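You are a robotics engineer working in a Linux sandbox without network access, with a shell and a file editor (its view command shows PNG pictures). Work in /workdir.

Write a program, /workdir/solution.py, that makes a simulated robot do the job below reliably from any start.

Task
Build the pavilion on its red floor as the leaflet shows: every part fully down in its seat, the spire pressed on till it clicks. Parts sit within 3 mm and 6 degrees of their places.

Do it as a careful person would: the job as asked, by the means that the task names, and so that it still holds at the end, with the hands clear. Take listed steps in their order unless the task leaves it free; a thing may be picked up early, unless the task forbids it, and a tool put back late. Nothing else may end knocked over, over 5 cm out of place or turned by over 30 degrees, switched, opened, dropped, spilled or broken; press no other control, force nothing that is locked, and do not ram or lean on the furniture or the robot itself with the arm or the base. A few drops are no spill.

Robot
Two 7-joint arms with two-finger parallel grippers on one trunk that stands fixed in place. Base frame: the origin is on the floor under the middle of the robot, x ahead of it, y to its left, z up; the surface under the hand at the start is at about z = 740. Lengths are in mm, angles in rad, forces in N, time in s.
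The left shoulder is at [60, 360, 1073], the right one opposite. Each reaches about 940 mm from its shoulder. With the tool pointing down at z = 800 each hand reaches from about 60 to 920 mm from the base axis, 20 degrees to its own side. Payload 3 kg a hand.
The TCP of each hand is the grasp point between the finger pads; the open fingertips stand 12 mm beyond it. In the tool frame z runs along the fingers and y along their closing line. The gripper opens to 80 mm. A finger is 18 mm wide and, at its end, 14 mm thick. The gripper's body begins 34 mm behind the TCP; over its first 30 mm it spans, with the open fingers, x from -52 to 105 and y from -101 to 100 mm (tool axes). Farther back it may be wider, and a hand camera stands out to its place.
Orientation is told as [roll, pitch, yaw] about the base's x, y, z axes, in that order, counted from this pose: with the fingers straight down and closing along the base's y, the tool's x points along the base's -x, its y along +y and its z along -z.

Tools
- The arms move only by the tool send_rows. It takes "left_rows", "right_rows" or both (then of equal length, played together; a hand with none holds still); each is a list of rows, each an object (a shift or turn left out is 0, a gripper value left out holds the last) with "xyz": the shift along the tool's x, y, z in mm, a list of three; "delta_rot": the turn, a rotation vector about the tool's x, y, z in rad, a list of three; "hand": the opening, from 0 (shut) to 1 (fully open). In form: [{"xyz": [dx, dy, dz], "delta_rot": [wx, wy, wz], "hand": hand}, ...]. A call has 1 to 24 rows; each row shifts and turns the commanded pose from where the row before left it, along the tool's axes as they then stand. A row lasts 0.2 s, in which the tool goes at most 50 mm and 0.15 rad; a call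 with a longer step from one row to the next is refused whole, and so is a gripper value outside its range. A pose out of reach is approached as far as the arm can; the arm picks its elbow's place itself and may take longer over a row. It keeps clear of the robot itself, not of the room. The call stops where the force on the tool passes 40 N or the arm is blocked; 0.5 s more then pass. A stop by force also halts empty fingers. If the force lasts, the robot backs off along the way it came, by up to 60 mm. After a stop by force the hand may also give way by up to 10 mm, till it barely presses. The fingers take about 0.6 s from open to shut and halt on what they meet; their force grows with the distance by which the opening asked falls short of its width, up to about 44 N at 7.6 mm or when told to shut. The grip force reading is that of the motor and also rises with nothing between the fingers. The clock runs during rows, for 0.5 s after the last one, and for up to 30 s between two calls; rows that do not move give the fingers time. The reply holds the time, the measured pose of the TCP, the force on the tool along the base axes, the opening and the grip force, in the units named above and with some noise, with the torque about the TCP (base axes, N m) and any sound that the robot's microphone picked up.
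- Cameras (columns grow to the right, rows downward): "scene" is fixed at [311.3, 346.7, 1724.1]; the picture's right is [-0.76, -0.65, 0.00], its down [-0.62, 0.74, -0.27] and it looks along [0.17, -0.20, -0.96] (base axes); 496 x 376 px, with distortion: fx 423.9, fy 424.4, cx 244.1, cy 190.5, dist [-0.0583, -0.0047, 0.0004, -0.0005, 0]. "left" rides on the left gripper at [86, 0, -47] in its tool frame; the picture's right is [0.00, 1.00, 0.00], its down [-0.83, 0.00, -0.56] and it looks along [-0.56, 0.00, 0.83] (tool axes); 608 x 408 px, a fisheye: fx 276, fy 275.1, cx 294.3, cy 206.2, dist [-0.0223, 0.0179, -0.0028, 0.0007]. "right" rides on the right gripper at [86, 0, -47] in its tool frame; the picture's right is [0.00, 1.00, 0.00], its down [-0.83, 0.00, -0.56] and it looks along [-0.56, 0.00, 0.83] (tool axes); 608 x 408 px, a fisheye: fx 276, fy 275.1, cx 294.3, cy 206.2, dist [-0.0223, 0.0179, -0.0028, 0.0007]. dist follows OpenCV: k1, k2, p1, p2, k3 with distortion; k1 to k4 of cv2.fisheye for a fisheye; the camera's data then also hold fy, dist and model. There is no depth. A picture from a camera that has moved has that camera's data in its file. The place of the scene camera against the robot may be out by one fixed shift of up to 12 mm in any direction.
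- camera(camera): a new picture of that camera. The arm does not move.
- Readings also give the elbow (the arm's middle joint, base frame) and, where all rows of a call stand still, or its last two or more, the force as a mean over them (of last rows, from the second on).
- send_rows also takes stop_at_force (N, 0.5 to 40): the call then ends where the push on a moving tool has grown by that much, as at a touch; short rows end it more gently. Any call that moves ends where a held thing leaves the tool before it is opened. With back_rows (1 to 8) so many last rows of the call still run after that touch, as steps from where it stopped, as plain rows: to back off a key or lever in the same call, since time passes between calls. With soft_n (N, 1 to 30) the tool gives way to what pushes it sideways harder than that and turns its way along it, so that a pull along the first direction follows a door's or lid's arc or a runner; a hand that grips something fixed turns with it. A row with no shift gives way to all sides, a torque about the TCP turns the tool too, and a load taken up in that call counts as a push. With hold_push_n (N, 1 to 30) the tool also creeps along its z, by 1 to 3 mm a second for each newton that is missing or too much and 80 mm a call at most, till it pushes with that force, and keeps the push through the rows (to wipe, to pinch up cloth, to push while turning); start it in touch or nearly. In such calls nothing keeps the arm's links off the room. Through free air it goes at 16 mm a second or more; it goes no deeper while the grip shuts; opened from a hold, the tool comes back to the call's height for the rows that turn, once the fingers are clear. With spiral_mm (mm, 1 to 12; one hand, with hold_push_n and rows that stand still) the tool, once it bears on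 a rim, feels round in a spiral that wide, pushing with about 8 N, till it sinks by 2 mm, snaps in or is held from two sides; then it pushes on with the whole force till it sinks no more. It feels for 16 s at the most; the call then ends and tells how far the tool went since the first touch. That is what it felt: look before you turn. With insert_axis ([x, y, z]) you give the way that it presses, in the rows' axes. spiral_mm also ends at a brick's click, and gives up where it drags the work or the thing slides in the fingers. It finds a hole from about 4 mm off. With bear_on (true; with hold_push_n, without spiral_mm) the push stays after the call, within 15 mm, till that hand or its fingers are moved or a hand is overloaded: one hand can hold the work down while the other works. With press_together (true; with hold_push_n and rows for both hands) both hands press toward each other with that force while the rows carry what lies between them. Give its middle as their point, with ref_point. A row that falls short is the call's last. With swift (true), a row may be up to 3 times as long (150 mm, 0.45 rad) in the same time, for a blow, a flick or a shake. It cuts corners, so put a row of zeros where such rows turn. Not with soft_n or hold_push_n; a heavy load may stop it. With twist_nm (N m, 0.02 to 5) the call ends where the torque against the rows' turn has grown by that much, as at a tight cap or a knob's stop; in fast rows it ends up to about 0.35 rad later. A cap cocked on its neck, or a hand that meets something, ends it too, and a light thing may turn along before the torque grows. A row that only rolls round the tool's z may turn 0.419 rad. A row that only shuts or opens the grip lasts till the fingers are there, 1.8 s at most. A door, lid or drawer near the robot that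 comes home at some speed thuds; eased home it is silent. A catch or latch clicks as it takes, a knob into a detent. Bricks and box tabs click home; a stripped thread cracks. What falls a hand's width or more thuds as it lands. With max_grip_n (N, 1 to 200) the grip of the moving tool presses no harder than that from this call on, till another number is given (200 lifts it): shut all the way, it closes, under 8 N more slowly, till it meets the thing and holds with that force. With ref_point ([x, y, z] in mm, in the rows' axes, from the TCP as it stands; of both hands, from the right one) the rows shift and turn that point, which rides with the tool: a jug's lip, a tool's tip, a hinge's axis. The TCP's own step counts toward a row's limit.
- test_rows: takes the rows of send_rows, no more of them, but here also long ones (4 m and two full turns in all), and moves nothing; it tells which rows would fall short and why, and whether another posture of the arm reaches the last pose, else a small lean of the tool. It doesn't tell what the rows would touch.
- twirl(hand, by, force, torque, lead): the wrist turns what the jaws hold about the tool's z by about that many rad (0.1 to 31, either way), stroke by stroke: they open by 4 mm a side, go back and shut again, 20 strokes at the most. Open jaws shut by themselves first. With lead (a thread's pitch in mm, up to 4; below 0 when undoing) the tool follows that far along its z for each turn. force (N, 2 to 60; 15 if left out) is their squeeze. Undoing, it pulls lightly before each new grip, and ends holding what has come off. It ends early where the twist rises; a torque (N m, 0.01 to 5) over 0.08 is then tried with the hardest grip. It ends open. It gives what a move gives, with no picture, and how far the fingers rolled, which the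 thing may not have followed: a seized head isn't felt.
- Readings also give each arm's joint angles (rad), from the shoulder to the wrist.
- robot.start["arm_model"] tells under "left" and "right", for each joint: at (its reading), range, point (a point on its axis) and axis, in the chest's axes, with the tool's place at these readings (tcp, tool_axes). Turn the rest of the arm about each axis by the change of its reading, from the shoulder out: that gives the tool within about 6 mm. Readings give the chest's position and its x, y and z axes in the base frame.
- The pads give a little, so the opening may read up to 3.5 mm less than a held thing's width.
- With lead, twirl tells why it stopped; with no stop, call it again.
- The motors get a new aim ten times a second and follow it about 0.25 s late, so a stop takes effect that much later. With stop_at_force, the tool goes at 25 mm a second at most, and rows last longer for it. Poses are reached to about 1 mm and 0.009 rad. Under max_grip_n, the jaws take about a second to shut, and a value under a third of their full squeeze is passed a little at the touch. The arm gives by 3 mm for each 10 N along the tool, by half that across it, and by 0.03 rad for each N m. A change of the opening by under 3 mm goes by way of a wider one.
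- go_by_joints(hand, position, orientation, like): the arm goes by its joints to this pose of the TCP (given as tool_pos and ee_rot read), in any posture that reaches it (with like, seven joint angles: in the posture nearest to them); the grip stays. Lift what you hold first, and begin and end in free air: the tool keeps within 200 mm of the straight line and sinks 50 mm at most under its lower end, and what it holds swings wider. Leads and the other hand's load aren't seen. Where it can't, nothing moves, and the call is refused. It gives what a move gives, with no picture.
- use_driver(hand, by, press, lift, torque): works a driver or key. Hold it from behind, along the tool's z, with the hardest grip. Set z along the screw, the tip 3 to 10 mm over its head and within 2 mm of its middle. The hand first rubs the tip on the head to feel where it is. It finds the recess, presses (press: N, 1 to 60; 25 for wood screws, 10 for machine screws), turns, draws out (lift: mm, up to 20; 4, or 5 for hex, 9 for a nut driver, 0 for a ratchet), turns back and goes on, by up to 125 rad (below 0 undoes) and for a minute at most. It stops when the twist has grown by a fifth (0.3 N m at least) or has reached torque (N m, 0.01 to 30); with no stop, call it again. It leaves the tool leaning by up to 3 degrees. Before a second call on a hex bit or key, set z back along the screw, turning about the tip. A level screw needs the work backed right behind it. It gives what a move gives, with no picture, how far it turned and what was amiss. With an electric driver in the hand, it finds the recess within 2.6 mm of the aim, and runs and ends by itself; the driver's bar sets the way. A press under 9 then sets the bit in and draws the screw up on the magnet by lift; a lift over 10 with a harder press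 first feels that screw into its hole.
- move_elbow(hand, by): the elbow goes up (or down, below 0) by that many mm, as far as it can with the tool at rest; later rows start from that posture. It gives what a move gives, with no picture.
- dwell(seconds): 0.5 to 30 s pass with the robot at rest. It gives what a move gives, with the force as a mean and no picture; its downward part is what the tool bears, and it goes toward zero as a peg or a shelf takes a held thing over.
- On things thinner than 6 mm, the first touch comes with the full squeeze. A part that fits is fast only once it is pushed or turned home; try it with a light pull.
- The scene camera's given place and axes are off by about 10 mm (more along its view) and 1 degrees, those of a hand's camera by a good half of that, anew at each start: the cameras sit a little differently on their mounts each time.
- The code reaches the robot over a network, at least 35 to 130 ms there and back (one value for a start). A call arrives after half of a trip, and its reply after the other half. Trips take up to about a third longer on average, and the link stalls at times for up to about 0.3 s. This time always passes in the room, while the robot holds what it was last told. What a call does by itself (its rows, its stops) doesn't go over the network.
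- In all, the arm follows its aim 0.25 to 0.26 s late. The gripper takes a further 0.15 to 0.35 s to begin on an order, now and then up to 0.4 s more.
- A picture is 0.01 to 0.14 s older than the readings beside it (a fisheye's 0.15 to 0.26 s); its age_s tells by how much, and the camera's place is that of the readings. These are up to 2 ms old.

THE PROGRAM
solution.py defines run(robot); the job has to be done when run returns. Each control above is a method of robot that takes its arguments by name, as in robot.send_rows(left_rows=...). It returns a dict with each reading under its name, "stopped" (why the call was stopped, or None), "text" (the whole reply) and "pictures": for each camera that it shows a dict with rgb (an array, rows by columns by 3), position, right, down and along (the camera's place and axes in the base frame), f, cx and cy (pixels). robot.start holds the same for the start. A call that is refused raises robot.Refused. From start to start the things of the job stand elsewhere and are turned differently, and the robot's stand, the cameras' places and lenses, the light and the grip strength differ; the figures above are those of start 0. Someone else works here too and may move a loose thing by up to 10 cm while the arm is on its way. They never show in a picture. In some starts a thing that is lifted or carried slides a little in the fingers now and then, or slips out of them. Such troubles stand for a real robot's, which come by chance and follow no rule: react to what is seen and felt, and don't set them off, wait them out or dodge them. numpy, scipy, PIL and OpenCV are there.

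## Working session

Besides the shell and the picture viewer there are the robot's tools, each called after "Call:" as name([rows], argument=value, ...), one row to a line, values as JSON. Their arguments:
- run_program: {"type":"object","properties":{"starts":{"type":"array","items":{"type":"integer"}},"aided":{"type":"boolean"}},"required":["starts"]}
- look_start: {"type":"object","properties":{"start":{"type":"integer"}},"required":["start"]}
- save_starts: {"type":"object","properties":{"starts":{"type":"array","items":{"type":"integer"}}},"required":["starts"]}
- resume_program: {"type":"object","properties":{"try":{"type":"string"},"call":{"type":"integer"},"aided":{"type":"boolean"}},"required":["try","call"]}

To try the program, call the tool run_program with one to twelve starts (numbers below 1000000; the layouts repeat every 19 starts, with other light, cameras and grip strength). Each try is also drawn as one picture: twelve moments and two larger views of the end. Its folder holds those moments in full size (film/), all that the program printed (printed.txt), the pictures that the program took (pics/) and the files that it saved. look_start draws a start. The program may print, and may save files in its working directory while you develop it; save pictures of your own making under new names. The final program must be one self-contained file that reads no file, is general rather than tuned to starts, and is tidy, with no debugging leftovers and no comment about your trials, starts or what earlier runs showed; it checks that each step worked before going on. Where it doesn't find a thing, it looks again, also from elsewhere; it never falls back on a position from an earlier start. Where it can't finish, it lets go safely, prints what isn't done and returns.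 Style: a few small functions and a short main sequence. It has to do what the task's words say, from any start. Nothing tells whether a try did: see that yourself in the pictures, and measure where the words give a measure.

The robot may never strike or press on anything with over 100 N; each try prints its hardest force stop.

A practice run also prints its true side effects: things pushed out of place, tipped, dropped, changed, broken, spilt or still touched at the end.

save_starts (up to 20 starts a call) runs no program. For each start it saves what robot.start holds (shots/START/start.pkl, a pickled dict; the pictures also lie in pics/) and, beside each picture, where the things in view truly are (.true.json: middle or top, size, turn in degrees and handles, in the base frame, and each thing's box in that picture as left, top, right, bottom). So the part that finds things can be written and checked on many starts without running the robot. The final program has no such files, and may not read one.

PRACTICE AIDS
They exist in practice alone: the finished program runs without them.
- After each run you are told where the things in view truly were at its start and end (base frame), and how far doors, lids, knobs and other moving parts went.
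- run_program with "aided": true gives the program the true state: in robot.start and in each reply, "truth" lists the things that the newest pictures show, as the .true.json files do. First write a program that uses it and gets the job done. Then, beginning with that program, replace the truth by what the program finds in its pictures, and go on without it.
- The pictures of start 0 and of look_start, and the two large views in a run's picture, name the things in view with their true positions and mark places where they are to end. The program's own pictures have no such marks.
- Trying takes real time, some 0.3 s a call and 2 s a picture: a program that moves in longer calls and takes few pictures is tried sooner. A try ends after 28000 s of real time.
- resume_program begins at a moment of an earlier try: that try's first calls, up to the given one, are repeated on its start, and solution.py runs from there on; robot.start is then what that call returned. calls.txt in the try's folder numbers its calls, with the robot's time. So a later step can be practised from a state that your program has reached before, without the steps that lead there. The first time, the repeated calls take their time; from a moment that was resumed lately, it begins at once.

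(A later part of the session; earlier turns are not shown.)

```bash
cd /workdir && cat src/h_job.py
```

```text
# ---------------------------------------------------------------- handling a part

PITCHES = np.arange(-10, 11) / 5
SQUEEZE, TOUCH = 18, 3
LEAN = .6  # from which the dome drops back onto its foot
NUDGES = ((0, 0), (0, 0), (.9, 0), (-.9, 0), (0, .8), (0, -.8), (1.8, 0), (-1.8, 0))
Grip = namedtuple("Grip", "hand width firm")  # the hand's pose in the part's frame, and what passes the fingers
Job = namedtuple("Job", "part support seat")  # the seat is a pose in the support's frame


def off_the_ground(hand, level):
    return raised(hand, max(level + 3 - carry(hand, [(-9, 0, 12), (9, 0, 12)])[:, 2].min(), 0))


def firm_grips(part, pitch):
    """Grips square to a part's axis, with the palm clear of it. A railing may also be held by its ends."""
    kind, points, bottom = part.kind, part.points, part.bottom
    heights = [kind.grip_height] + [70, 42] * int(kind is PILLAR and part.toppled)
    for yaw, height in product(kind.grip_yaws, heights):
        hand = off_the_ground(part.pose @ hand_pose(0, 0, height, np.radians(yaw), pitch), bottom)
        back = min(carry(inv(hand), points)[:, 2].min() + 32, 0)
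        if back > -5:
            width = 70 if kind is RAILING and yaw % 180 == 0 else kind.width
            yield Grip(inv(part.pose) @ hand @ pose((0, 0, back)), width, True)


def loose_grips(part, pitch):
    """Grips on a toppled part's middle from any side; they only serve to move it away."""
    middle, points, bottom = carry(part.pose, part.kind.shape.edges[:, :3].mean(0)), part.points, part.bottom
    for yaw in np.radians(np.arange(0, 360, 15)):
        hand = off_the_ground(hand_pose(*middle, yaw, pitch), bottom)
        local = carry(inv(hand), points)
        width = 2 * abs(local[abs(local[:, 0]) < 16, 1]).max()
        if width < 64 and local[:, 2].min() > -32:
            yield Grip(inv(part.pose) @ hand, width, False)


def way_out(part, grip):
    """A part leaves a seat straight upward, and the table leaning as the hand does."""
    return UP if part.support else unit(UP - (part.pose @ grip.hand)[:3, 2])


def turned(kind, seat):
    """All the poses in which a part fits a seat."""
    return [seat @ upright(yaw=yaw) for yaw in np.linspace(0, 2 * np.pi, kind.turns or 24, endpoint=False)]


def choose_grip(site, part, goals, towed=()):
    """The grip that leaves most room both where the part is and at one of its goals, and its effort."""
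    def effort(hand, opening, *more):
        key = opening, *(hand[:3, 1:] * (20, 20, .5)).round().flat
        if key not in known:
            known[key] = site.effort(hand, min(opening, 80), *more)
        return known[key]

    kind, known, best = part.kind, {}, (None, np.inf)
    here, there = site.obstacles(part), site.obstacles(part, *towed)
    only_moved = part.toppled and all(abs(tilt_of(T) - tilt_of(part.pose)) < .01 for T in goals)
    for pitch in sorted(PITCHES, key=lambda p: abs(p - kind.grip_pitch)):
        for grip in chain(firm_grips(part, pitch), loose_grips(part, pitch) if only_moved and abs(pitch) < 1 else ()):
            wide = grip.width > kind.width
            total = 3 * abs(pitch - kind.grip_pitch) * (1 + (pitch < 0)) + 2 * wide + 12 * (not grip.firm)
            total += sum(abs(grip.hand - hand)[:3, :3].max() < .3 for hand in part.tried)
            if total < best[1]:
                total += (1 + 4 * wide) * effort(part.pose @ grip.hand, grip.width + 20, here, way_out(part, grip))
            if total < best[1]:
                total += min((effort(T @ grip.hand, grip.width + 8, there) for T in goals), default=np.inf)
                best = min(best, (grip, total), key=itemgetter(1))
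    return best


def holds(arm, part):
    return part.support is arm and abs(arm.opening - arm.closed_at) < 5


def grasp(site, part, goals, towed=()):
    """Comes down on a part, watching that it stays where it is, and closes on it."""
    arm, name = site.arm, part.kind.name
    grip, effort = choose_grip(site, part, goals, towed)
    if effort >= BLOCKED:
        raise Trouble(f"the hand has no room for the {name}")
    part.tried, part.width, way = part.tried + (grip.hand,), grip.width, way_out(part, grip)
    above = part.points[:, 2].max() + 22 - (part.pose @ grip.hand)[2, 3]
    arm.open(grip.width + 20)
    site.travel(pose((above + 40) * way) @ part.pose @ grip.hand)
    arm.way_out = way
    for height, step in ((above, 10), (0, 4), (0, 1)):
        if not site.spot(arm.look(), part, SURE if step > 1 else CERTAIN) and step > 1:
            raise Trouble(f"the {name} is not where it was")
        if arm.move(pose(height * way) @ part.pose @ grip.hand, step, stop_at_force=TOUCH):
            raise Trouble(f"the hand met something on its way down to the {name}")
    arm.close(SQUEEZE)
    if not (grip.width - 9 if grip.firm else 5) < arm.opening < grip.width + (3 if grip.firm else 12):
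        raise Trouble(f"the grip on the {name} failed")
    site.spot(arm.look(), part, CERTAIN)


def check_hold(site, view, part):
    """Checks that the part is still held, and follows it where it has slid or turned between the pads."""
    if not holds(site.arm, part):
        raise Trouble(f"the {part.kind.name} slipped out of the fingers")
    shape, T, about = part.kind.shape, part.pose, (view.tool, site.hiders(part))
    _, unmoved = refine([view], shape, T, (.12, .5, .12, .004, .001, .01), *about)
    guesses = [raised(T, -slide) for slide in (0, 3, 6, 10, -3)] + [
        search([view], shape, T, spread, *about)[0] for spread in ((4, 0, 5, 0, .08, 0), (10, 0, 15, 0, .35, 0))]
    T, moved = max((refine([view], shape, guess, (2, .5, 2, .004, .05, .01), *about) for guess in guesses), key=FIT)
    if moved > max(unmoved + .1, CERTAIN - .05):
        part.put(T, site.arm)
    if part.kind is PILLAR:  # its round shaft may also have spun
        spins = [refine([view], shape, part.pose @ upright(yaw=spin), (.3, .3, .3, 0, 0, .05), part.pose, about[1])
                 for spin in np.arange(-5, 6) / 7]
        T, spun = max(spins, key=FIT)
        if spun > spins[5][1] + .05:
            part.put(T, site.arm)


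def pick(site, part, goals):
    arm = site.arm
    grasp(site, part, goals)
    part.home, arm.clicked = part.pose, False
    part.put(part.pose, arm)
    arm.back_off(20, 5)
    arm.back_off(40, 15)
    check_hold(site, arm.look(), part)


def bring(site, part, goals, height):
    """Carries the held part to a height over the goal at which the hand has most room. Returns its index."""
    arm, boxes = site.arm, site.obstacles()
    hands = [goal @ inv(part.place) for goal in goals]
    efforts = [site.effort(hand, min(part.width + 8, 80), boxes) + abs(hand - arm.pose)[:3, :3].max() / 50
               for hand in hands]
    if min(efforts, default=np.inf) > BLOCKED + 25:
        raise Trouble(f"the hand has no room to put the {part.kind.name} down")
    site.travel(raised(hands[np.argmin(efforts)], height))
    return np.argmin(efforts)


def misfit(part, goal):
    """How far a part is from a pose: sideways, upward and by its turn."""
    change = inv(goal) @ part.pose
    return np.linalg.norm(change[:2, 3]), change[2, 3], np.linalg.norm(turn_of(change)[:3 if part.kind.turns else 2])


def line_up(site, part, support, seat, height, nudge=(0, 0)):
    """Looks at the held part and its support, and brings the part to a height over its seat."""
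    arm = site.arm
    view = arm.look()
    check_hold(site, view, part)
    if part.kind is not ROOF and not site.spot(view, support):  # the roof hides its support
        raise Trouble(f"the {support.kind.name} is not where it was")
    goal = raised(support.pose @ seat, height)
    hand = goal @ inv(part.place) if misfit(part, goal)[2] > .015 else arm.aim
    shift = (goal - hand @ part.place)[:3, 3] + nudge[0] * np.cross(hand[:3, 1], UP) + nudge[1] * hand[:3, 1]
    if arm.move(pose(shift) @ hand, 8, stop_at_force=2 * TOUCH):
        raise Trouble(f"the {part.kind.name} met something over its seat")


def insert(site, part, support, seat):
    """Feels for the opening of the seat and lowers the held part to its bottom. Returns its place there."""
    arm, kind = site.arm, part.kind
    seat = turned(kind, seat)[bring(site, part, turned(kind, support.pose @ seat), kind.depth + 50)]
    for gap in (15, 4):
        line_up(site, part, support, seat, kind.depth + gap)
    for nudge in NUDGES:
        line_up(site, part, support, seat, kind.depth + 3, nudge)
        over = arm.aim
        stopped = arm.move(raised(over, -5.5), 6, stop_at_force=4 * TOUCH)
        if not stopped and arm.force[2] < TOUCH:
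            touched = arm.move(raised(over, -kind.depth - 8), 1.5, stop_at_force=TOUCH + 1)
            if touched and misfit(part, support.pose @ seat)[1] < 3:
                return seat
        arm.move(over, 6)
    raise Trouble(f"the {kind.name} does not go into its seat")


def press_home(arm):
    """Presses harder and harder till a click has been heard."""
    for force in (8, 14, 22):
        arm.move(raised(arm.aim, -9), .7, stop_at_force=force)
        if arm.clicked:
            return
    raise Trouble("the spire does not click")


def release(site, part):
    """Opens the fingers and lifts them clear of the part."""
    arm = site.arm
    arm.open(part.width + 8)
    if part.kind is PILLAR and not part.toppled:  # its capital may have come to hang on a pad
        arm.back_off(-3, 2)
    arm.back_off(part.points[:, 2].max() + 40 - arm.pose[2, 3], 12)


def free_places(site, part, tilt=0.):
    """Poses of a part, leaning by `tilt`, on clear patches of the table between the places where things stood."""
    def rank(xy):
        return -min(gaps(others, np.array([(*xy, site.table)])).min(), 110), np.linalg.norm(xy - part.pose[:2, 3])

    others, kind = site.obstacles(part)[1:], part.kind
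    righting = unit(np.cross(UP, part.pose[:3, 2])) * (tilt - tilt_of(part.pose))
    lean = pose(turn=righting) @ pose(turn=turn_of(part.pose)) @ upright(z=-kind.height / 2)
    model = Thing(kind, raised(lean, site.table - min(Thing(kind, lean).bottom, lean[2, 3])))
    patches = {tuple((a.first + b.first)[:2, 3] / 2) for a, b in product(site.things[:6], repeat=2)}
    moves = [upright(*xy, 0, yaw) for xy in sorted(patches, key=rank)[:4] for yaw in np.arange(12) * np.pi / 6]
    return [move @ model.pose for move in moves if gaps(others, carry(move, model.points)).min() > 15]


def set_down(site, part, places):
    """Puts the held part down at one of the places."""
    arm = site.arm
    place = places[bring(site, part, places, 40)]
    check_hold(site, arm.look(), part)
    arm.move(raised(place, 8) @ inv(part.place), 8, stop_at_force=2 * TOUCH)
    arm.move(raised(arm.aim, -20), 1.5, stop_at_force=TOUCH)
    part.home = pose((*(part.pose - place)[:2, 3], 0)) @ place
    part.put(part.home, None)
    release(site, part)


def draw_closer(site, part):
    """Draws the roof toward the robot, with the fingertips pressed on its rim."""
    arm, boxes = site.arm, site.obstacles(part)
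    inward = np.arctan2(*(arm.pivots[0] - part.pose[:3, 3])[1::-1])
    for length, veer, pitch in product((100, 60, 30), (0, -.5, .5), (.3, .45, .6)):
        way = upright(yaw=inward + veer)[:3, 0]
        hands = [off_the_ground(hand_pose(*part.pose[:3, 3] + (64 + gone) * way, inward, pitch - gone / 300),
                                site.table + 12) for gone in (0, length / 2, length)]
        if gaps(boxes[1:], part.points + length * way).min() > 10 and all(
                site.effort(hand, 0, boxes) < BLOCKED for hand in hands):
            break
    else:
        raise Trouble(f"the {part.kind.name} is out of reach")
    arm.open(0)
    site.travel(raised(hands[0], 40))
    arm.move(raised(hands[0], -10), 3, stop_at_force=TOUCH)
    arm.move(raised(hands[-1], arm.aim[2, 3] - hands[0][2, 3] - 1.5), 4, stop_at_force=20)
    part.put(pose(length * way) @ part.pose, None)
    arm.back_off(40, 10)


def next_goals(site, part, seats):
    """Where to take a part: to its seat, or first to a better stand or a roomier place on the table."""
    def first_within_reach():
        ways = [free_places(site, part)] * int(tilt_of(part.pose) > .5) + [seats]
        ways += [free_places(site, part, LEAN)] * int(part.toppled and part.kind is DOME)
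        return next((goals for goals in ways if choose_grip(site, part, goals)[1] < BLOCKED), None)

    def will_do(T):
        place, part.place = part.place, part.place @ inv(part.pose) @ T
        goals, part.place = first_within_reach(), place
        return goals and choose_grip(site, part, [T])[1] < BLOCKED

    goals = first_within_reach()
    if not goals and choose_grip(site, part, [part.pose])[1] < BLOCKED:
        goals = next(([T] for T in free_places(site, part, tilt_of(part.pose))[::2] if will_do(T)), None)
    return goals or seats


def sits(part, support, seat):
    errors = [misfit(part, support.pose @ T) for T in turned(part.kind, seat)]
    return any(aside < 2.8 and abs(up) < 2 and turn < .1 for aside, up, turn in errors)


def install(site, part, support, seat):
    """Takes a part to its seat and checks that it sits there; or takes it to where it can be gripped better."""
    arm = site.arm
    if part.support is not arm:
        if part.kind is ROOF and choose_grip(site, part, [part.pose])[1] >= BLOCKED:
            return draw_closer(site, part)
        seats = turned(part.kind, support.pose @ seat)
        goals = next_goals(site, part, seats)
        pick(site, part, goals)
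        if goals is not seats:
            return set_down(site, part, goals)
    seat = insert(site, part, support, seat)
    if part.kind is SPIRE:
        press_home(arm)
    part.place, part.support = seat, support
    release(site, part)
    view = arm.look()
    site.spot(view, support, .8)
    if not site.spot(view, part) or not sits(part, support, seat):
        raise Trouble(f"the {part.kind.name} does not sit right")


# ---------------------------------------------------------------- making room

CRAMPED, MOST_SHIFT, MOST_TURN = 4, 37, .35


def motion(base, shift):
    """The motion that shifts the floor or the block along x and y, and turns it about its middle."""
    x, y = base.pose[:2, 3]
    return upright(x + shift[0], y + shift[1], 0, shift[2]) @ upright(-x, -y)


def handle(site, base, move=np.eye(4)):
    """The low part in the floor or the block that is best to drag it by, if one can be gripped."""
    efforts = {part: choose_grip(site, part, [move @ part.pose], site.family(base))[1]
               for part in site.on(base) if part.kind in (URN, RAILING)}
    return min((part for part in efforts if efforts[part] < BLOCKED), key=efforts.get, default=None)


def grip_effort(site, job):
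    return choose_grip(site, job.part, turned(job.part.kind, job.support.pose @ job.seat))[1]


def plan_room(site, jobs):
    """Small motions of the floor and the block that leave the hand room for the jobs."""
    def length(shifts):
        return np.linalg.norm(shifts * (1, 1, 100), axis=-1).sum()

    def moves(shifts):
        return [(base, motion(base, shift)) for base, shift in zip(bases, shifts) if length(shift) > 5]

    def strain(shifts):
        moved, total = moves(shifts), np.inf
        for base, move in moved:
            base.place = move @ base.place
        if all(distance(base.pose, base.first) < MOST_SHIFT and abs(yaw_of(inv(base.first) @ base.pose)) < MOST_TURN
               for base, _ in moved):
            total = length(shifts) / 25 + sum(1 + np.exp(1 - site.clearance(base) / 3) for base, _ in moved)
            total += sum(grip_effort(site, job) for job in jobs)
        for base, move in moved:
            base.place = inv(move) @ base.place
        return total

    bases = [base for base in (site.floor, site.block) if handle(site, base)]
    steps = [np.outer(which, (*step, 0)) for which in product((0, 1), repeat=len(bases)) if any(which)
             for radius in (10, 28) for step in ring(8, radius)]
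    steps += [np.outer([base is site.block for base in bases], (0, 0, turn)) for turn in (-.1, .1) if bases]
    shifts = np.zeros((len(bases), 3))
    least = strain(shifts)
    while steps and least > CRAMPED:
        ranked = sorted(((s, strain(s)) for s in shifts + steps), key=itemgetter(1))
        best = next(((s, total) for s, total in ranked
                     if total < least and all(handle(site, *move) for move in moves(s))), None)
        if best is None:
            break
        shifts, least = best
    return moves(shifts)


def drag(site, base, move):
    """Slides the floor or the block over the table by a part that stands in it."""
    arm, part = site.arm, handle(site, base, move)
    if part:
        grasp(site, part, [move @ part.pose], site.family(base))
        held, part.tried = inv(arm.pose) @ base.pose, ()
        arm.move(move @ arm.aim, 3, stop_at_force=15)
        base.place = upright(*(arm.pose @ held)[:2, 3], base.pose[2, 3], yaw_of(arm.pose @ held))
        release(site, part)


def make_room(site, jobs):
    """The railings are gripped so low that the floor or the block may have to give way for them."""
    railings = [job for job in jobs if job.part.kind is RAILING]
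    for _ in range(3):
        moves = plan_room(site, railings)
        if not moves:
            return
        for base, move in moves:
            drag(site, base, move)
        site.survey(site.overview())


def effort_later(site, jobs, T):
    """How cramped the grip for the last of the jobs will be, with its part at T and the others done."""
    now = [(part, part.place, part.support) for part, _, _ in jobs]
    for part, support, seat in jobs[:-1]:
        part.place, part.support = seat, support
    jobs[-1].part.place = T
    effort = grip_effort(site, jobs[-1])
    for part, place, support in now:
        part.place, part.support = place, support
    return effort


def most_urgent(site, jobs):
    """The first job; or a later one whose part the pavilion would hem in, with better places for that part."""
    if jobs[0].part.kind in (DOME, SPIRE) or site.on(site.arm):
        return jobs[0], None
    for count, job in enumerate(jobs, 1):
        part, till_then = job.part, jobs[:count]
        if part.kind in (DOME, SPIRE) and len(part.tried) < 3 and effort_later(site, till_then, part.pose) > CRAMPED:
            spots = [T for T in free_places(site, part)[::12] if effort_later(site, till_then, T) < CRAMPED]
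            places = [T for spot in spots for T in turned(part.kind, spot)]
            if choose_grip(site, part, places)[1] < BLOCKED:
                return job, places
    return jobs[0], None


# ---------------------------------------------------------------- the job

ATTEMPTS = 8
STEPS = [(URN, FLOOR, [upright(z=13)]),
         (RAILING, FLOOR, [upright(x, 0, 13) for x in (-PITCH, PITCH)]),
         (PILLAR, FLOOR, [upright(x, y, 13) for x, y in CORNERS]),
         (ROOF, FLOOR, [upright(z=128)]),
         (DOME, ROOF, [upright(z=34.2)]),
         (SPIRE, DOME, [upright(z=50.6)])]


def prepare(site, idle):
    """Parks the other arm, calibrates the camera and finds everything. Returns the jobs in their order."""
    idle.move(hand_pose(*idle.pose[:2, 3], 1100))
    idle.move(hand_pose(300, -480, 1100), 45)
    site.arm.move(hand_pose(site.arm.pose[0, 3], min(site.arm.pose[1, 3], 350), 1080))
    for poses in (SURVEY, SURVEY + SECOND_LOOK, SURVEY):
        try:
            views = [site.look_from(T) for T in poses]
            site.calibrate(views)
            for thing in site.survey(views):
                raise Trouble(f"the {thing.kind.name} is not in sight")
            break
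        except Trouble as trouble:
            print("Trouble:", trouble)
    else:
        raise Trouble("the parts were not all found")
    for thing in site.things:
        thing.first = thing.home = thing.pose
    by_kind = sorted(site.things, key=lambda thing: thing.pose[1, 3])
    return [Job(part, support, seat) for kind, support_kind, seats in STEPS
            for support in by_kind if support.kind is support_kind
            for part, seat in zip((thing for thing in by_kind if thing.kind is kind), seats)]


def withdraw(site):
    """Lifts the hand out of the work, opening it first unless it holds a part."""
    arm = site.arm
    if not any(holds(arm, load) for load in site.on(arm)):
        for load in site.on(arm):
            load.put(load.home, None)
        arm.open(arm.opening + 12)
    arm.back_off(np.clip(site.table + 260 - arm.pose[2, 3], 60, 200), 10, stop_at_force=20)


def recover(site, part, support, seat, regrip):
    """Finds out how things stand after a trouble."""
    withdraw(site)
    views = site.overview()
    site.survey(views, part)
    if holds(site.arm, part):
        return set_down(site, part, free_places(site, part)) if regrip else None
    was_on, was_at = part.support, part.pose
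    part.put(part.home, None)
    seek(site, part, views, [part.home, was_at, support.pose @ seat])
    if sits(part, support, seat):
        part.put(part.pose, support)
    elif distance(part.pose, was_at) < 5 and was_on is not support:
        part.put(part.pose, was_on)


def persist(site, jobs):
    """Does the first of the jobs, anew after each trouble."""
    def done():
        return part.support is support and (part.kind is not SPIRE or site.arm.clicked)

    part, support, seat = job = jobs[0]
    for attempt in range(ATTEMPTS):
        try:
            if attempt:
                recover(site, *job, regrip=attempt % 2 == 0 or job.part is not part)
            job, places = most_urgent(site, jobs)
            if places:
                pick(site, job.part, places)
                set_down(site, job.part, places)
            elif not done():
                if part.kind is RAILING and not site.on(site.arm):
                    make_room(site, jobs)
                install(site, part, support, seat)
            if done():
                return
        except Trouble as trouble:
            print("Trouble:", trouble)
    raise Trouble(f"the {part.kind.name} and what follows it are not in place")


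def give_up(site):
    """Leaves the hand empty and out of the work."""
    withdraw(site)
    for load in site.on(site.arm):
        try:
            set_down(site, load, free_places(site, load))
        except Trouble:
            site.arm.move(raised(site.arm.aim, site.table - load.bottom), 4, stop_at_force=TOUCH)
            load.put(load.pose, None)
            release(site, load)


def run(robot):
    site = Site(robot)
    try:
        jobs = prepare(site, Arm(robot, "right"))
        for done in range(len(jobs)):
            persist(site, jobs[done:])
        withdraw(site)
        print("The pavilion is built.")
    except Trouble as trouble:
        print("Not done:", trouble)
        give_up(site)
```

```bash
cd /workdir && cat src/e_arm.py && cat dev/resume.py && cat dev/build.sh && cat src/z_dev.py
```

```text
# ---------------------------------------------------------------- the arm

DOWN = pose(turn=(0, np.pi, 0))
LEVERS = np.array([650, 650, 400, 550, 250, 300, 110])  # how far the hand goes as each joint turns


def hand_pose(x, y, z, yaw=0., pitch=0.):
    """The tool pointing down; a positive pitch lifts the camera's side of the hand."""
    return upright(x, y, z, yaw) @ pose(turn=(0, pitch, 0)) @ DOWN


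class Arm:
    """One arm. `pose` is where its tool is; `aim` is where it was sent, round which it lands with some scatter."""

    def __init__(self, robot, side):
        self.robot, self.side, self.mount, self.tint = robot, side, np.eye(4), np.ones(3)
        model, chest = robot.start["arm_model"][side], np.array(robot.start["chest position"])
        self.rest, self.limits = np.array(model["at"]), np.array(model["range"]).T + [[.08], [-.08]]
        self.limits[0, [3, 5]] = .62, .25  # keeps the elbow and the wrist bent
        self.pivots, self.axes = model["point"] + chest, unit(np.array(model["axis"]))
        self.rest_pose = pose(model["tcp"] + chest, Rotation.from_matrix(model["tool_axes"]).inv().as_rotvec())
        self.clicked, self.closed_at, self.way_out = False, 0., UP
        self.read(robot.start)
        self.aim, self.looks = self.pose, 0

    def read(self, reply):
        """Takes in a reply; returns why the call was stopped, if it was."""
        place, angles, self.opening, self.joints, self.force = (
            np.array(reply[f"{self.side}_{name}"], float)
            for name in ("tool_pos", "ee_rot", "gripper_width", "joint angles", "contact_force"))
        self.pose = pose(place, Rotation.from_euler("xyz", angles).as_rotvec()) @ DOWN
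        self.clicked |= bool(re.search("heard:.*(snap|click)", reply["text"]))
        if reply["stopped"]:
            self.aim, self.looks = self.pose, 0
        return reply["stopped"]

    def forward(self, joints):
        """The tool's pose, and each joint's place and axis."""
        R, shift, pivots, axes = np.eye(3), np.zeros(3), [], []
        turns = Rotation.from_rotvec(self.axes * (joints - self.rest)[:, None]).as_matrix()
        for turn, pivot, axis in zip(turns, self.pivots, self.axes):
            pivots.append(R @ pivot + shift)
            axes.append(R @ axis)
            R, shift = R @ turn, R @ (pivot - turn @ pivot) + shift
        return np.vstack([np.c_[R, shift], [0, 0, 0, 1]]) @ self.rest_pose, np.array(pivots), np.array(axes)

    def solve(self, goal):
        """Joint angles for a tool pose with the elbow straight up, or None."""
        bearing = np.arctan2(*(goal[:3, 3] - self.pivots[0])[1::-1])
        roll = np.arctan2(-goal[0, 1], goal[1, 1]) - bearing
        joints = np.array([-bearing, .3, 0, 1.9, 0, 1, (roll + .8 + np.pi) % (2 * np.pi) - .8 - np.pi])
        for _ in range(15):
            tool, pivots, axes = self.forward(joints)
            miss = np.r_[goal[:3, 3] - tool[:3, 3], 300 * turn_of(goal @ inv(tool))]
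            if np.linalg.norm(miss) < .3:
                return joints
            slopes = np.c_[np.cross(axes, tool[:3, 3] - pivots), 300 * axes] * (np.arange(7) != 2)[:, None]
            step = np.linalg.solve(slopes @ slopes.T + 50 * np.eye(7), slopes @ miss)
            joints = np.clip(joints + step / max(1, 2 * abs(step).max()), *self.limits)
        return None

    def send(self, rows, **options):
        for first in range(0, len(rows), 24):
            stopped = self.read(self.robot.send_rows(**{f"{self.side}_rows": rows[first:first + 24]}, **options))
            if stopped:
                return stopped
        return None

    def move(self, goal, step=30., **options):
        """Moves the tool straight to a pose, by `step` a row."""
        change, self.aim = inv(self.aim) @ goal, goal
        turn = turn_of(change)
        count = int(1 + max(np.linalg.norm(change[:3, 3]) / step, np.linalg.norm(turn) / .12))
        return self.send([dict(xyz=(change[:3, 3] @ pose(turn=turn * k / count)[:3, :3] / count).tolist(),
                               delta_rot=(turn / count).tolist()) for k in range(count)], **options)

    def swing(self, goal, joints, splits=3):
        """Moves to a pose by the joints; where that is refused, in shorter stretches."""
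        angles = Rotation.from_matrix((goal @ DOWN)[:3, :3]).as_euler("xyz")
        try:
            reply = self.robot.go_by_joints(hand=self.side, position=goal[:3, 3].tolist(),
                                            orientation=angles.tolist(), like=joints.tolist())
        except self.robot.Refused:
            if not splits:
                return self.move(goal, stop_at_force=10)
            half = (self.joints + joints) / 2
            return self.swing(self.forward(half)[0], half, splits - 1) or self.swing(goal, joints, splits - 1)
        self.aim, self.looks = goal, 2
        return self.read(reply)

    def back_off(self, length, step, **options):
        self.move(pose(length * self.way_out) @ self.aim, step, **options)

    def open(self, width):
        self.send([dict(hand=min(width / 80, 1))])

    def close(self, force):
        self.send([dict(hand=0)], max_grip_n=force)
        self.send([{}] * 2)
        self.closed_at = self.opening

    def look(self):
        time.sleep(.4)  # pictures lag behind the readings
        view = View(self.robot.camera(camera=self.side)["pictures"][self.side], self.opening, self.mount, self.tint)
        self.pose, self.looks = view.tool, self.looks + 1
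        self.aim = pose((self.aim[:3, 3] - self.pose[:3, 3]) * (1 - 1 / min(self.looks, 4))) @ self.pose
        return view


def box_points(half_x, half_y, low, high, x=0., y=0., spacing=11):
    """Points over a box's surface."""
    bounds = np.array([(x - half_x, x + half_x), (y - half_y, y + half_y), (low, high)], float)
    grid = np.array(list(product(*(np.linspace(a, b, int((b - a) / spacing) + 2) for a, b in bounds))))
    return grid[(grid[:, :, None] == bounds).any((1, 2))]


def cylinder_points(radius, *sizes):
    points = box_points(radius, *sizes)
    points[:, :2] *= radius / np.linalg.norm(points[:, :2], axis=1, keepdims=True).clip(radius)
    return points


HAND = np.vstack([box_points(22, 101, -45, -34), box_points(32, 103, -110, -48, spacing=13),
                  box_points(12, 22, -80, -34, -41), box_points(30, 20, -80, -34, 77),
                  box_points(46, 46, -250, -115, spacing=20)])


@cache
def hand_points(opening):
    fingers = [box_points(half_x, half_y, low, high, y=side * (opening / 2 + half_y))
               for side in (-1, 1) for half_x, half_y, low, high in ((9.5, 7.5, -8, 12), (12, 14, -34, -20))]
    return np.vstack([HAND, *fingers])


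def depths(box, points):
    """How far each point lies outside a box; below 0 it lies inside."""
    local = abs((points - box.pose[:3, 3]) @ box.pose[:3, :3])
    if box.round:
        local[:, 0], local[:, 1] = np.hypot(local[:, 0], local[:, 1]), 0
    outside = local - box.half
    return np.linalg.norm(outside.clip(0), axis=1) + outside.max(1).clip(max=0)


def gaps(boxes, points, radii=0.):
    """How far the points, or balls round them, stay from each box."""
    return np.array([(depths(box, points) - radii).min() for box in boxes])


import sys,glob,pickle,base64,zlib
run,n,snip=sys.argv[1:4]
d=glob.glob('/workdir/runs/'+run+'*')[0]
st=pickle.load(open(d+'/v%03d.pkl'%int(n),'rb'))['state']
src=''.join(open(f).read() for f in sorted(glob.glob('/workdir/src/[a-z]*_*.py')))
src+='\nimport base64,zlib\n_STATE=%r\n'%base64.b64encode(zlib.compress(pickle.dumps(st)))
src+='def run(robot):\n    try: _go(robot)\n    except Trouble: pass\n    finally: _done()\ndef _go(robot):\n    site=_restore(robot,pickle.loads(zlib.decompress(base64.b64decode(_STATE)))); arm=site.arm; T=site.things\n'+''.join('    '+l for l in open(snip))
open('/workdir/solution.py','w').write(src); print(d.split('/')[-1],'call',st['call'])
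#!/bin/bash
cd /workdir; if [ "$1" = final ]; then cat src/[a-y]*_*.py > solution.py; else cat src/[a-z]*_*.py > solution.py; fi; python3 -c "import ast;ast.parse(open('/workdir/solution.py').read())"; wc -l solution.py


# ================================================================ dev logging
import pickle
np.set_printoptions(precision=1, suppress=True, linewidth=200)
_S = dict(n=0, t=0, site=None)
def _six(T): return '[%.1f %.1f %.1f|%.1f %.1f %.1f]' % (*T[:3, 3], *np.degrees(turn_of(T)))
_L, _Q = [], []
def _log(*a): _L.append(' '.join(map(str, ('%4.0f' % _S['t'], *a))))
def _done():
    pickle.dump(_Q, open('q.pkl', 'wb'))
    open('log.txt', 'w').write('\n'.join(_L) + '\n'); print('END', _S['t'], _S['calls'])
def _wrap(owner, name, after):
    old = owner[name] if isinstance(owner, dict) else getattr(owner, name)
    def new(*a, **k):
        r = old(*a, **k); after(r, *a, **k); return r
    if isinstance(owner, dict): owner[name] = new
    else: setattr(owner, name, new)
def _read(r, arm, reply):
    _S['t'] = reply['time_s']
    extra = [l for l in reply['text'].split('\n') if l and not l.startswith(('left', 'right', 'chest', 'time_s', 'stops so', 'stopped', 'hardest press'))]
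    if extra or r: _log('  REPLY', re.sub(r'.*?: ', '', str(r))[:34], extra, 'F', arm.force, 'w', arm.opening)
_wrap(Arm, 'read', _read)
_vinit = View.__init__
def _vnew(self, picture, opening, mount=np.eye(4), tint=(1, 1, 1)):
    _vinit(self, picture, opening, mount, tint); _S['n'] += 1; self.n = _S['n']
    ok, png = cv2.imencode('.png', picture['rgb'])
    s = _S['site']
    state = dict(call=_S['calls'], table=s.table, fixed=[tuple(b) for b in s.fixed], mount=s.arm.mount, tint=s.arm.tint, start=_S['start'],
                 seen=[(t.width, t.first, t.home) for t in s.things], things=[(t.kind.name, t.place, 'arm' if t.support is s.arm else t.support and s.things.index(t.support)) for t in s.things])
    pickle.dump(dict(picture, rgb=png, w=float(opening), mount=mount, tint=tint, state=state, things=[(t.kind.name, t.pose, t.support is s.arm) for t in s.things]), open('v%03d.pkl' % self.n, 'wb'))
View.__init__ = _vnew
_wrap(Site, '__init__', lambda r, s, robot: _S.update(site=s))
_wrap(globals(), 'locate', lambda r, *a, **k: _S.update(last=r))
_spot = Site.spot
def _spot2(self, view, thing, *a, **k):
    T0 = thing.pose; r = _spot(self, view, thing, *a, **k); T, fit = _S['last']
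    held = thing.support is self.arm
    F = self.arm.pose if held else pose(T0[:3, 3])
    d = np.r_[F[:3, :3].T @ (T[:3, 3] - T0[:3, 3]), np.degrees(F[:3, :3].T @ turn_of(T @ inv(T0)))]
    _log('  v%d' % view.n, 'held' if held else 'spot', thing.kind.name, '%.2f' % fit, 'd', d, '' if held else T[:3, 3])
    return r
Site.spot = _spot2
_wrap(Site, 'find', lambda r, s, v, t: _log('find', t.kind.name, r, _six(t.pose)))
_wrap(globals(), 'fit_mount', lambda r, v, s: _log('mount', len(v), '%.2f' % r[1], _six(r[0]), _six(v[0].mount)))
_grasp = grasp
def grasp(site, p, goals, towed=()):
    r, e = choose_grip(site, p, goals, towed)
    if r is not None: _log('GRIP', p.kind.name, '%.1f' % e, 'at', p.pose[:3, 3], 'tilt %.0f' % np.degrees(tilt_of(p.pose)), 'h', r.hand[:3, 3], r.width, r.firm, 'yaw,pitch', np.degrees(Rotation.from_matrix((p.pose @ r.hand @ DOWN)[:3, :3]).as_euler('xyz'))[::-1])
    _grasp(site, p, goals, towed)
_wrap(globals(), 'seek', lambda r, s, p, *a: _log('SEEK', p.kind.name, p.pose[:3, 3], 'tilt %.0f' % np.degrees(tilt_of(p.pose))))
_wrap(globals(), 'colour_spots', lambda r, *a: _log('  spots', [x.round().tolist() for x in r]))
for _n in ('standing_fits', 'toppled_fits'): _wrap(globals(), _n, lambda r, s, v, p, spot, _n=_n: _log('  ', _n, [x.n for x in v], *[('%.2f' % f, _six(T)) for T, f in sorted(r, key=FIT)[-1:]]))
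_wrap(globals(), 'set_down', lambda r, s, p, *a: _log('SET DOWN', p.pose[:3, 3]))
_wrap(globals(), 'plan_room', lambda r, s, j: _log('ROOM', [(b.kind.name, _six(b.pose), _six(x @ b.pose)) for b, x in r]))
_wrap(globals(), 'drag', lambda r, s, b, m: _log('DRAGGED', b.kind.name, _six(b.pose)))
_wrap(globals(), 'misfit', lambda r, p, g: p.support is _S['site'].arm and _log('  misfit %.2f %.1f %.3f' % r, (p.pose[:2, 3] - g[:2, 3]) @ _S['site'].arm.pose[:2, :2]))
_wrap(Arm, 'close', lambda r, a, f: _log('  closed', a.opening, a.force))
_wrap(Arm, 'swing', lambda r, a, g, *x: _log('  swing', g[:3, 3], 'err %.1f' % distance(a.pose, g)))
_wrap(Trouble, '__init__', lambda r, s, *a: _log('TROUBLE', *a))
_check = check_hold
def check_hold(site, view, part):
    P = part.place; _check(site, view, part); r = part.place
    _log('  v%d held' % view.n, part.kind.name, *(('SLID', r[:3, 3] - P[:3, 3], np.degrees(turn_of(r @ inv(P)))) if r is not P else ()))
def _moved(r, arm, goal, step=30, **k):
    if k.get('stop_at_force') == 12: _log('  PROBE', 'F', arm.force, (arm.pose[:3, 3] - goal[:3, 3]) @ arm.pose[:3, :3])
_wrap(Arm, 'move', _moved)


class _Proxy:
    def __init__(s, robot):
        s._r, s.start, s.Refused = robot, robot.start, robot.Refused
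    def __getattr__(s, name):
        def call(**k):
            try: r = getattr(s._r, name)(**k)
            except s.Refused as e:
                _log('  REFUSED', name, e, np.round(k.get('like', 0), 2).tolist(), np.round(_S['site'].arm.joints, 2).tolist()); raise
            _S['calls'] += 1
            if 'left_elbow' in r and name != 'camera':
                q = np.array(r['left_joint angles']); _Q.append((r['time_s'], name, q, r['left_elbow'], k.get('like')))
            return r
        return call
_run, _S['calls'] = run, 0
def run(robot):
    _S['start'] = {k: v for k, v in robot.start.items() if k != 'pictures'}
    try: _run(_Proxy(robot))
    finally: _done()
def _jobs(site):
    by = sorted(site.things, key=lambda t: t.first[1, 3])
    return [Job(p, s, q) for k, sk, seats in STEPS for s in by if s.kind is sk for p, q in zip((t for t in by if t.kind is k), seats)]
def _restore(robot, state):
    robot = _Proxy(robot); robot.start = _S['start'] = state['start']; _S['calls'] = state['call']
    s = Site(robot); s.table, s.fixed, s.arm.mount, s.arm.tint = state['table'], [Box(*b) for b in state['fixed']], state['mount'], state['tint']
    for t, (name, place, support) in zip(s.things, state['things']):
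        t.place, t.support = place, s.arm if support == 'arm' else None if support is None else s.things[support]
    for t, (width, first, home) in zip(s.things, state['seen']): t.width, t.first, t.home = width or 0, first, home if isinstance(home, np.ndarray) else t.pose
    s.arm.send([{}]); s.arm.aim = s.arm.pose; s.arm.closed_at = s.arm.opening
    return s
```

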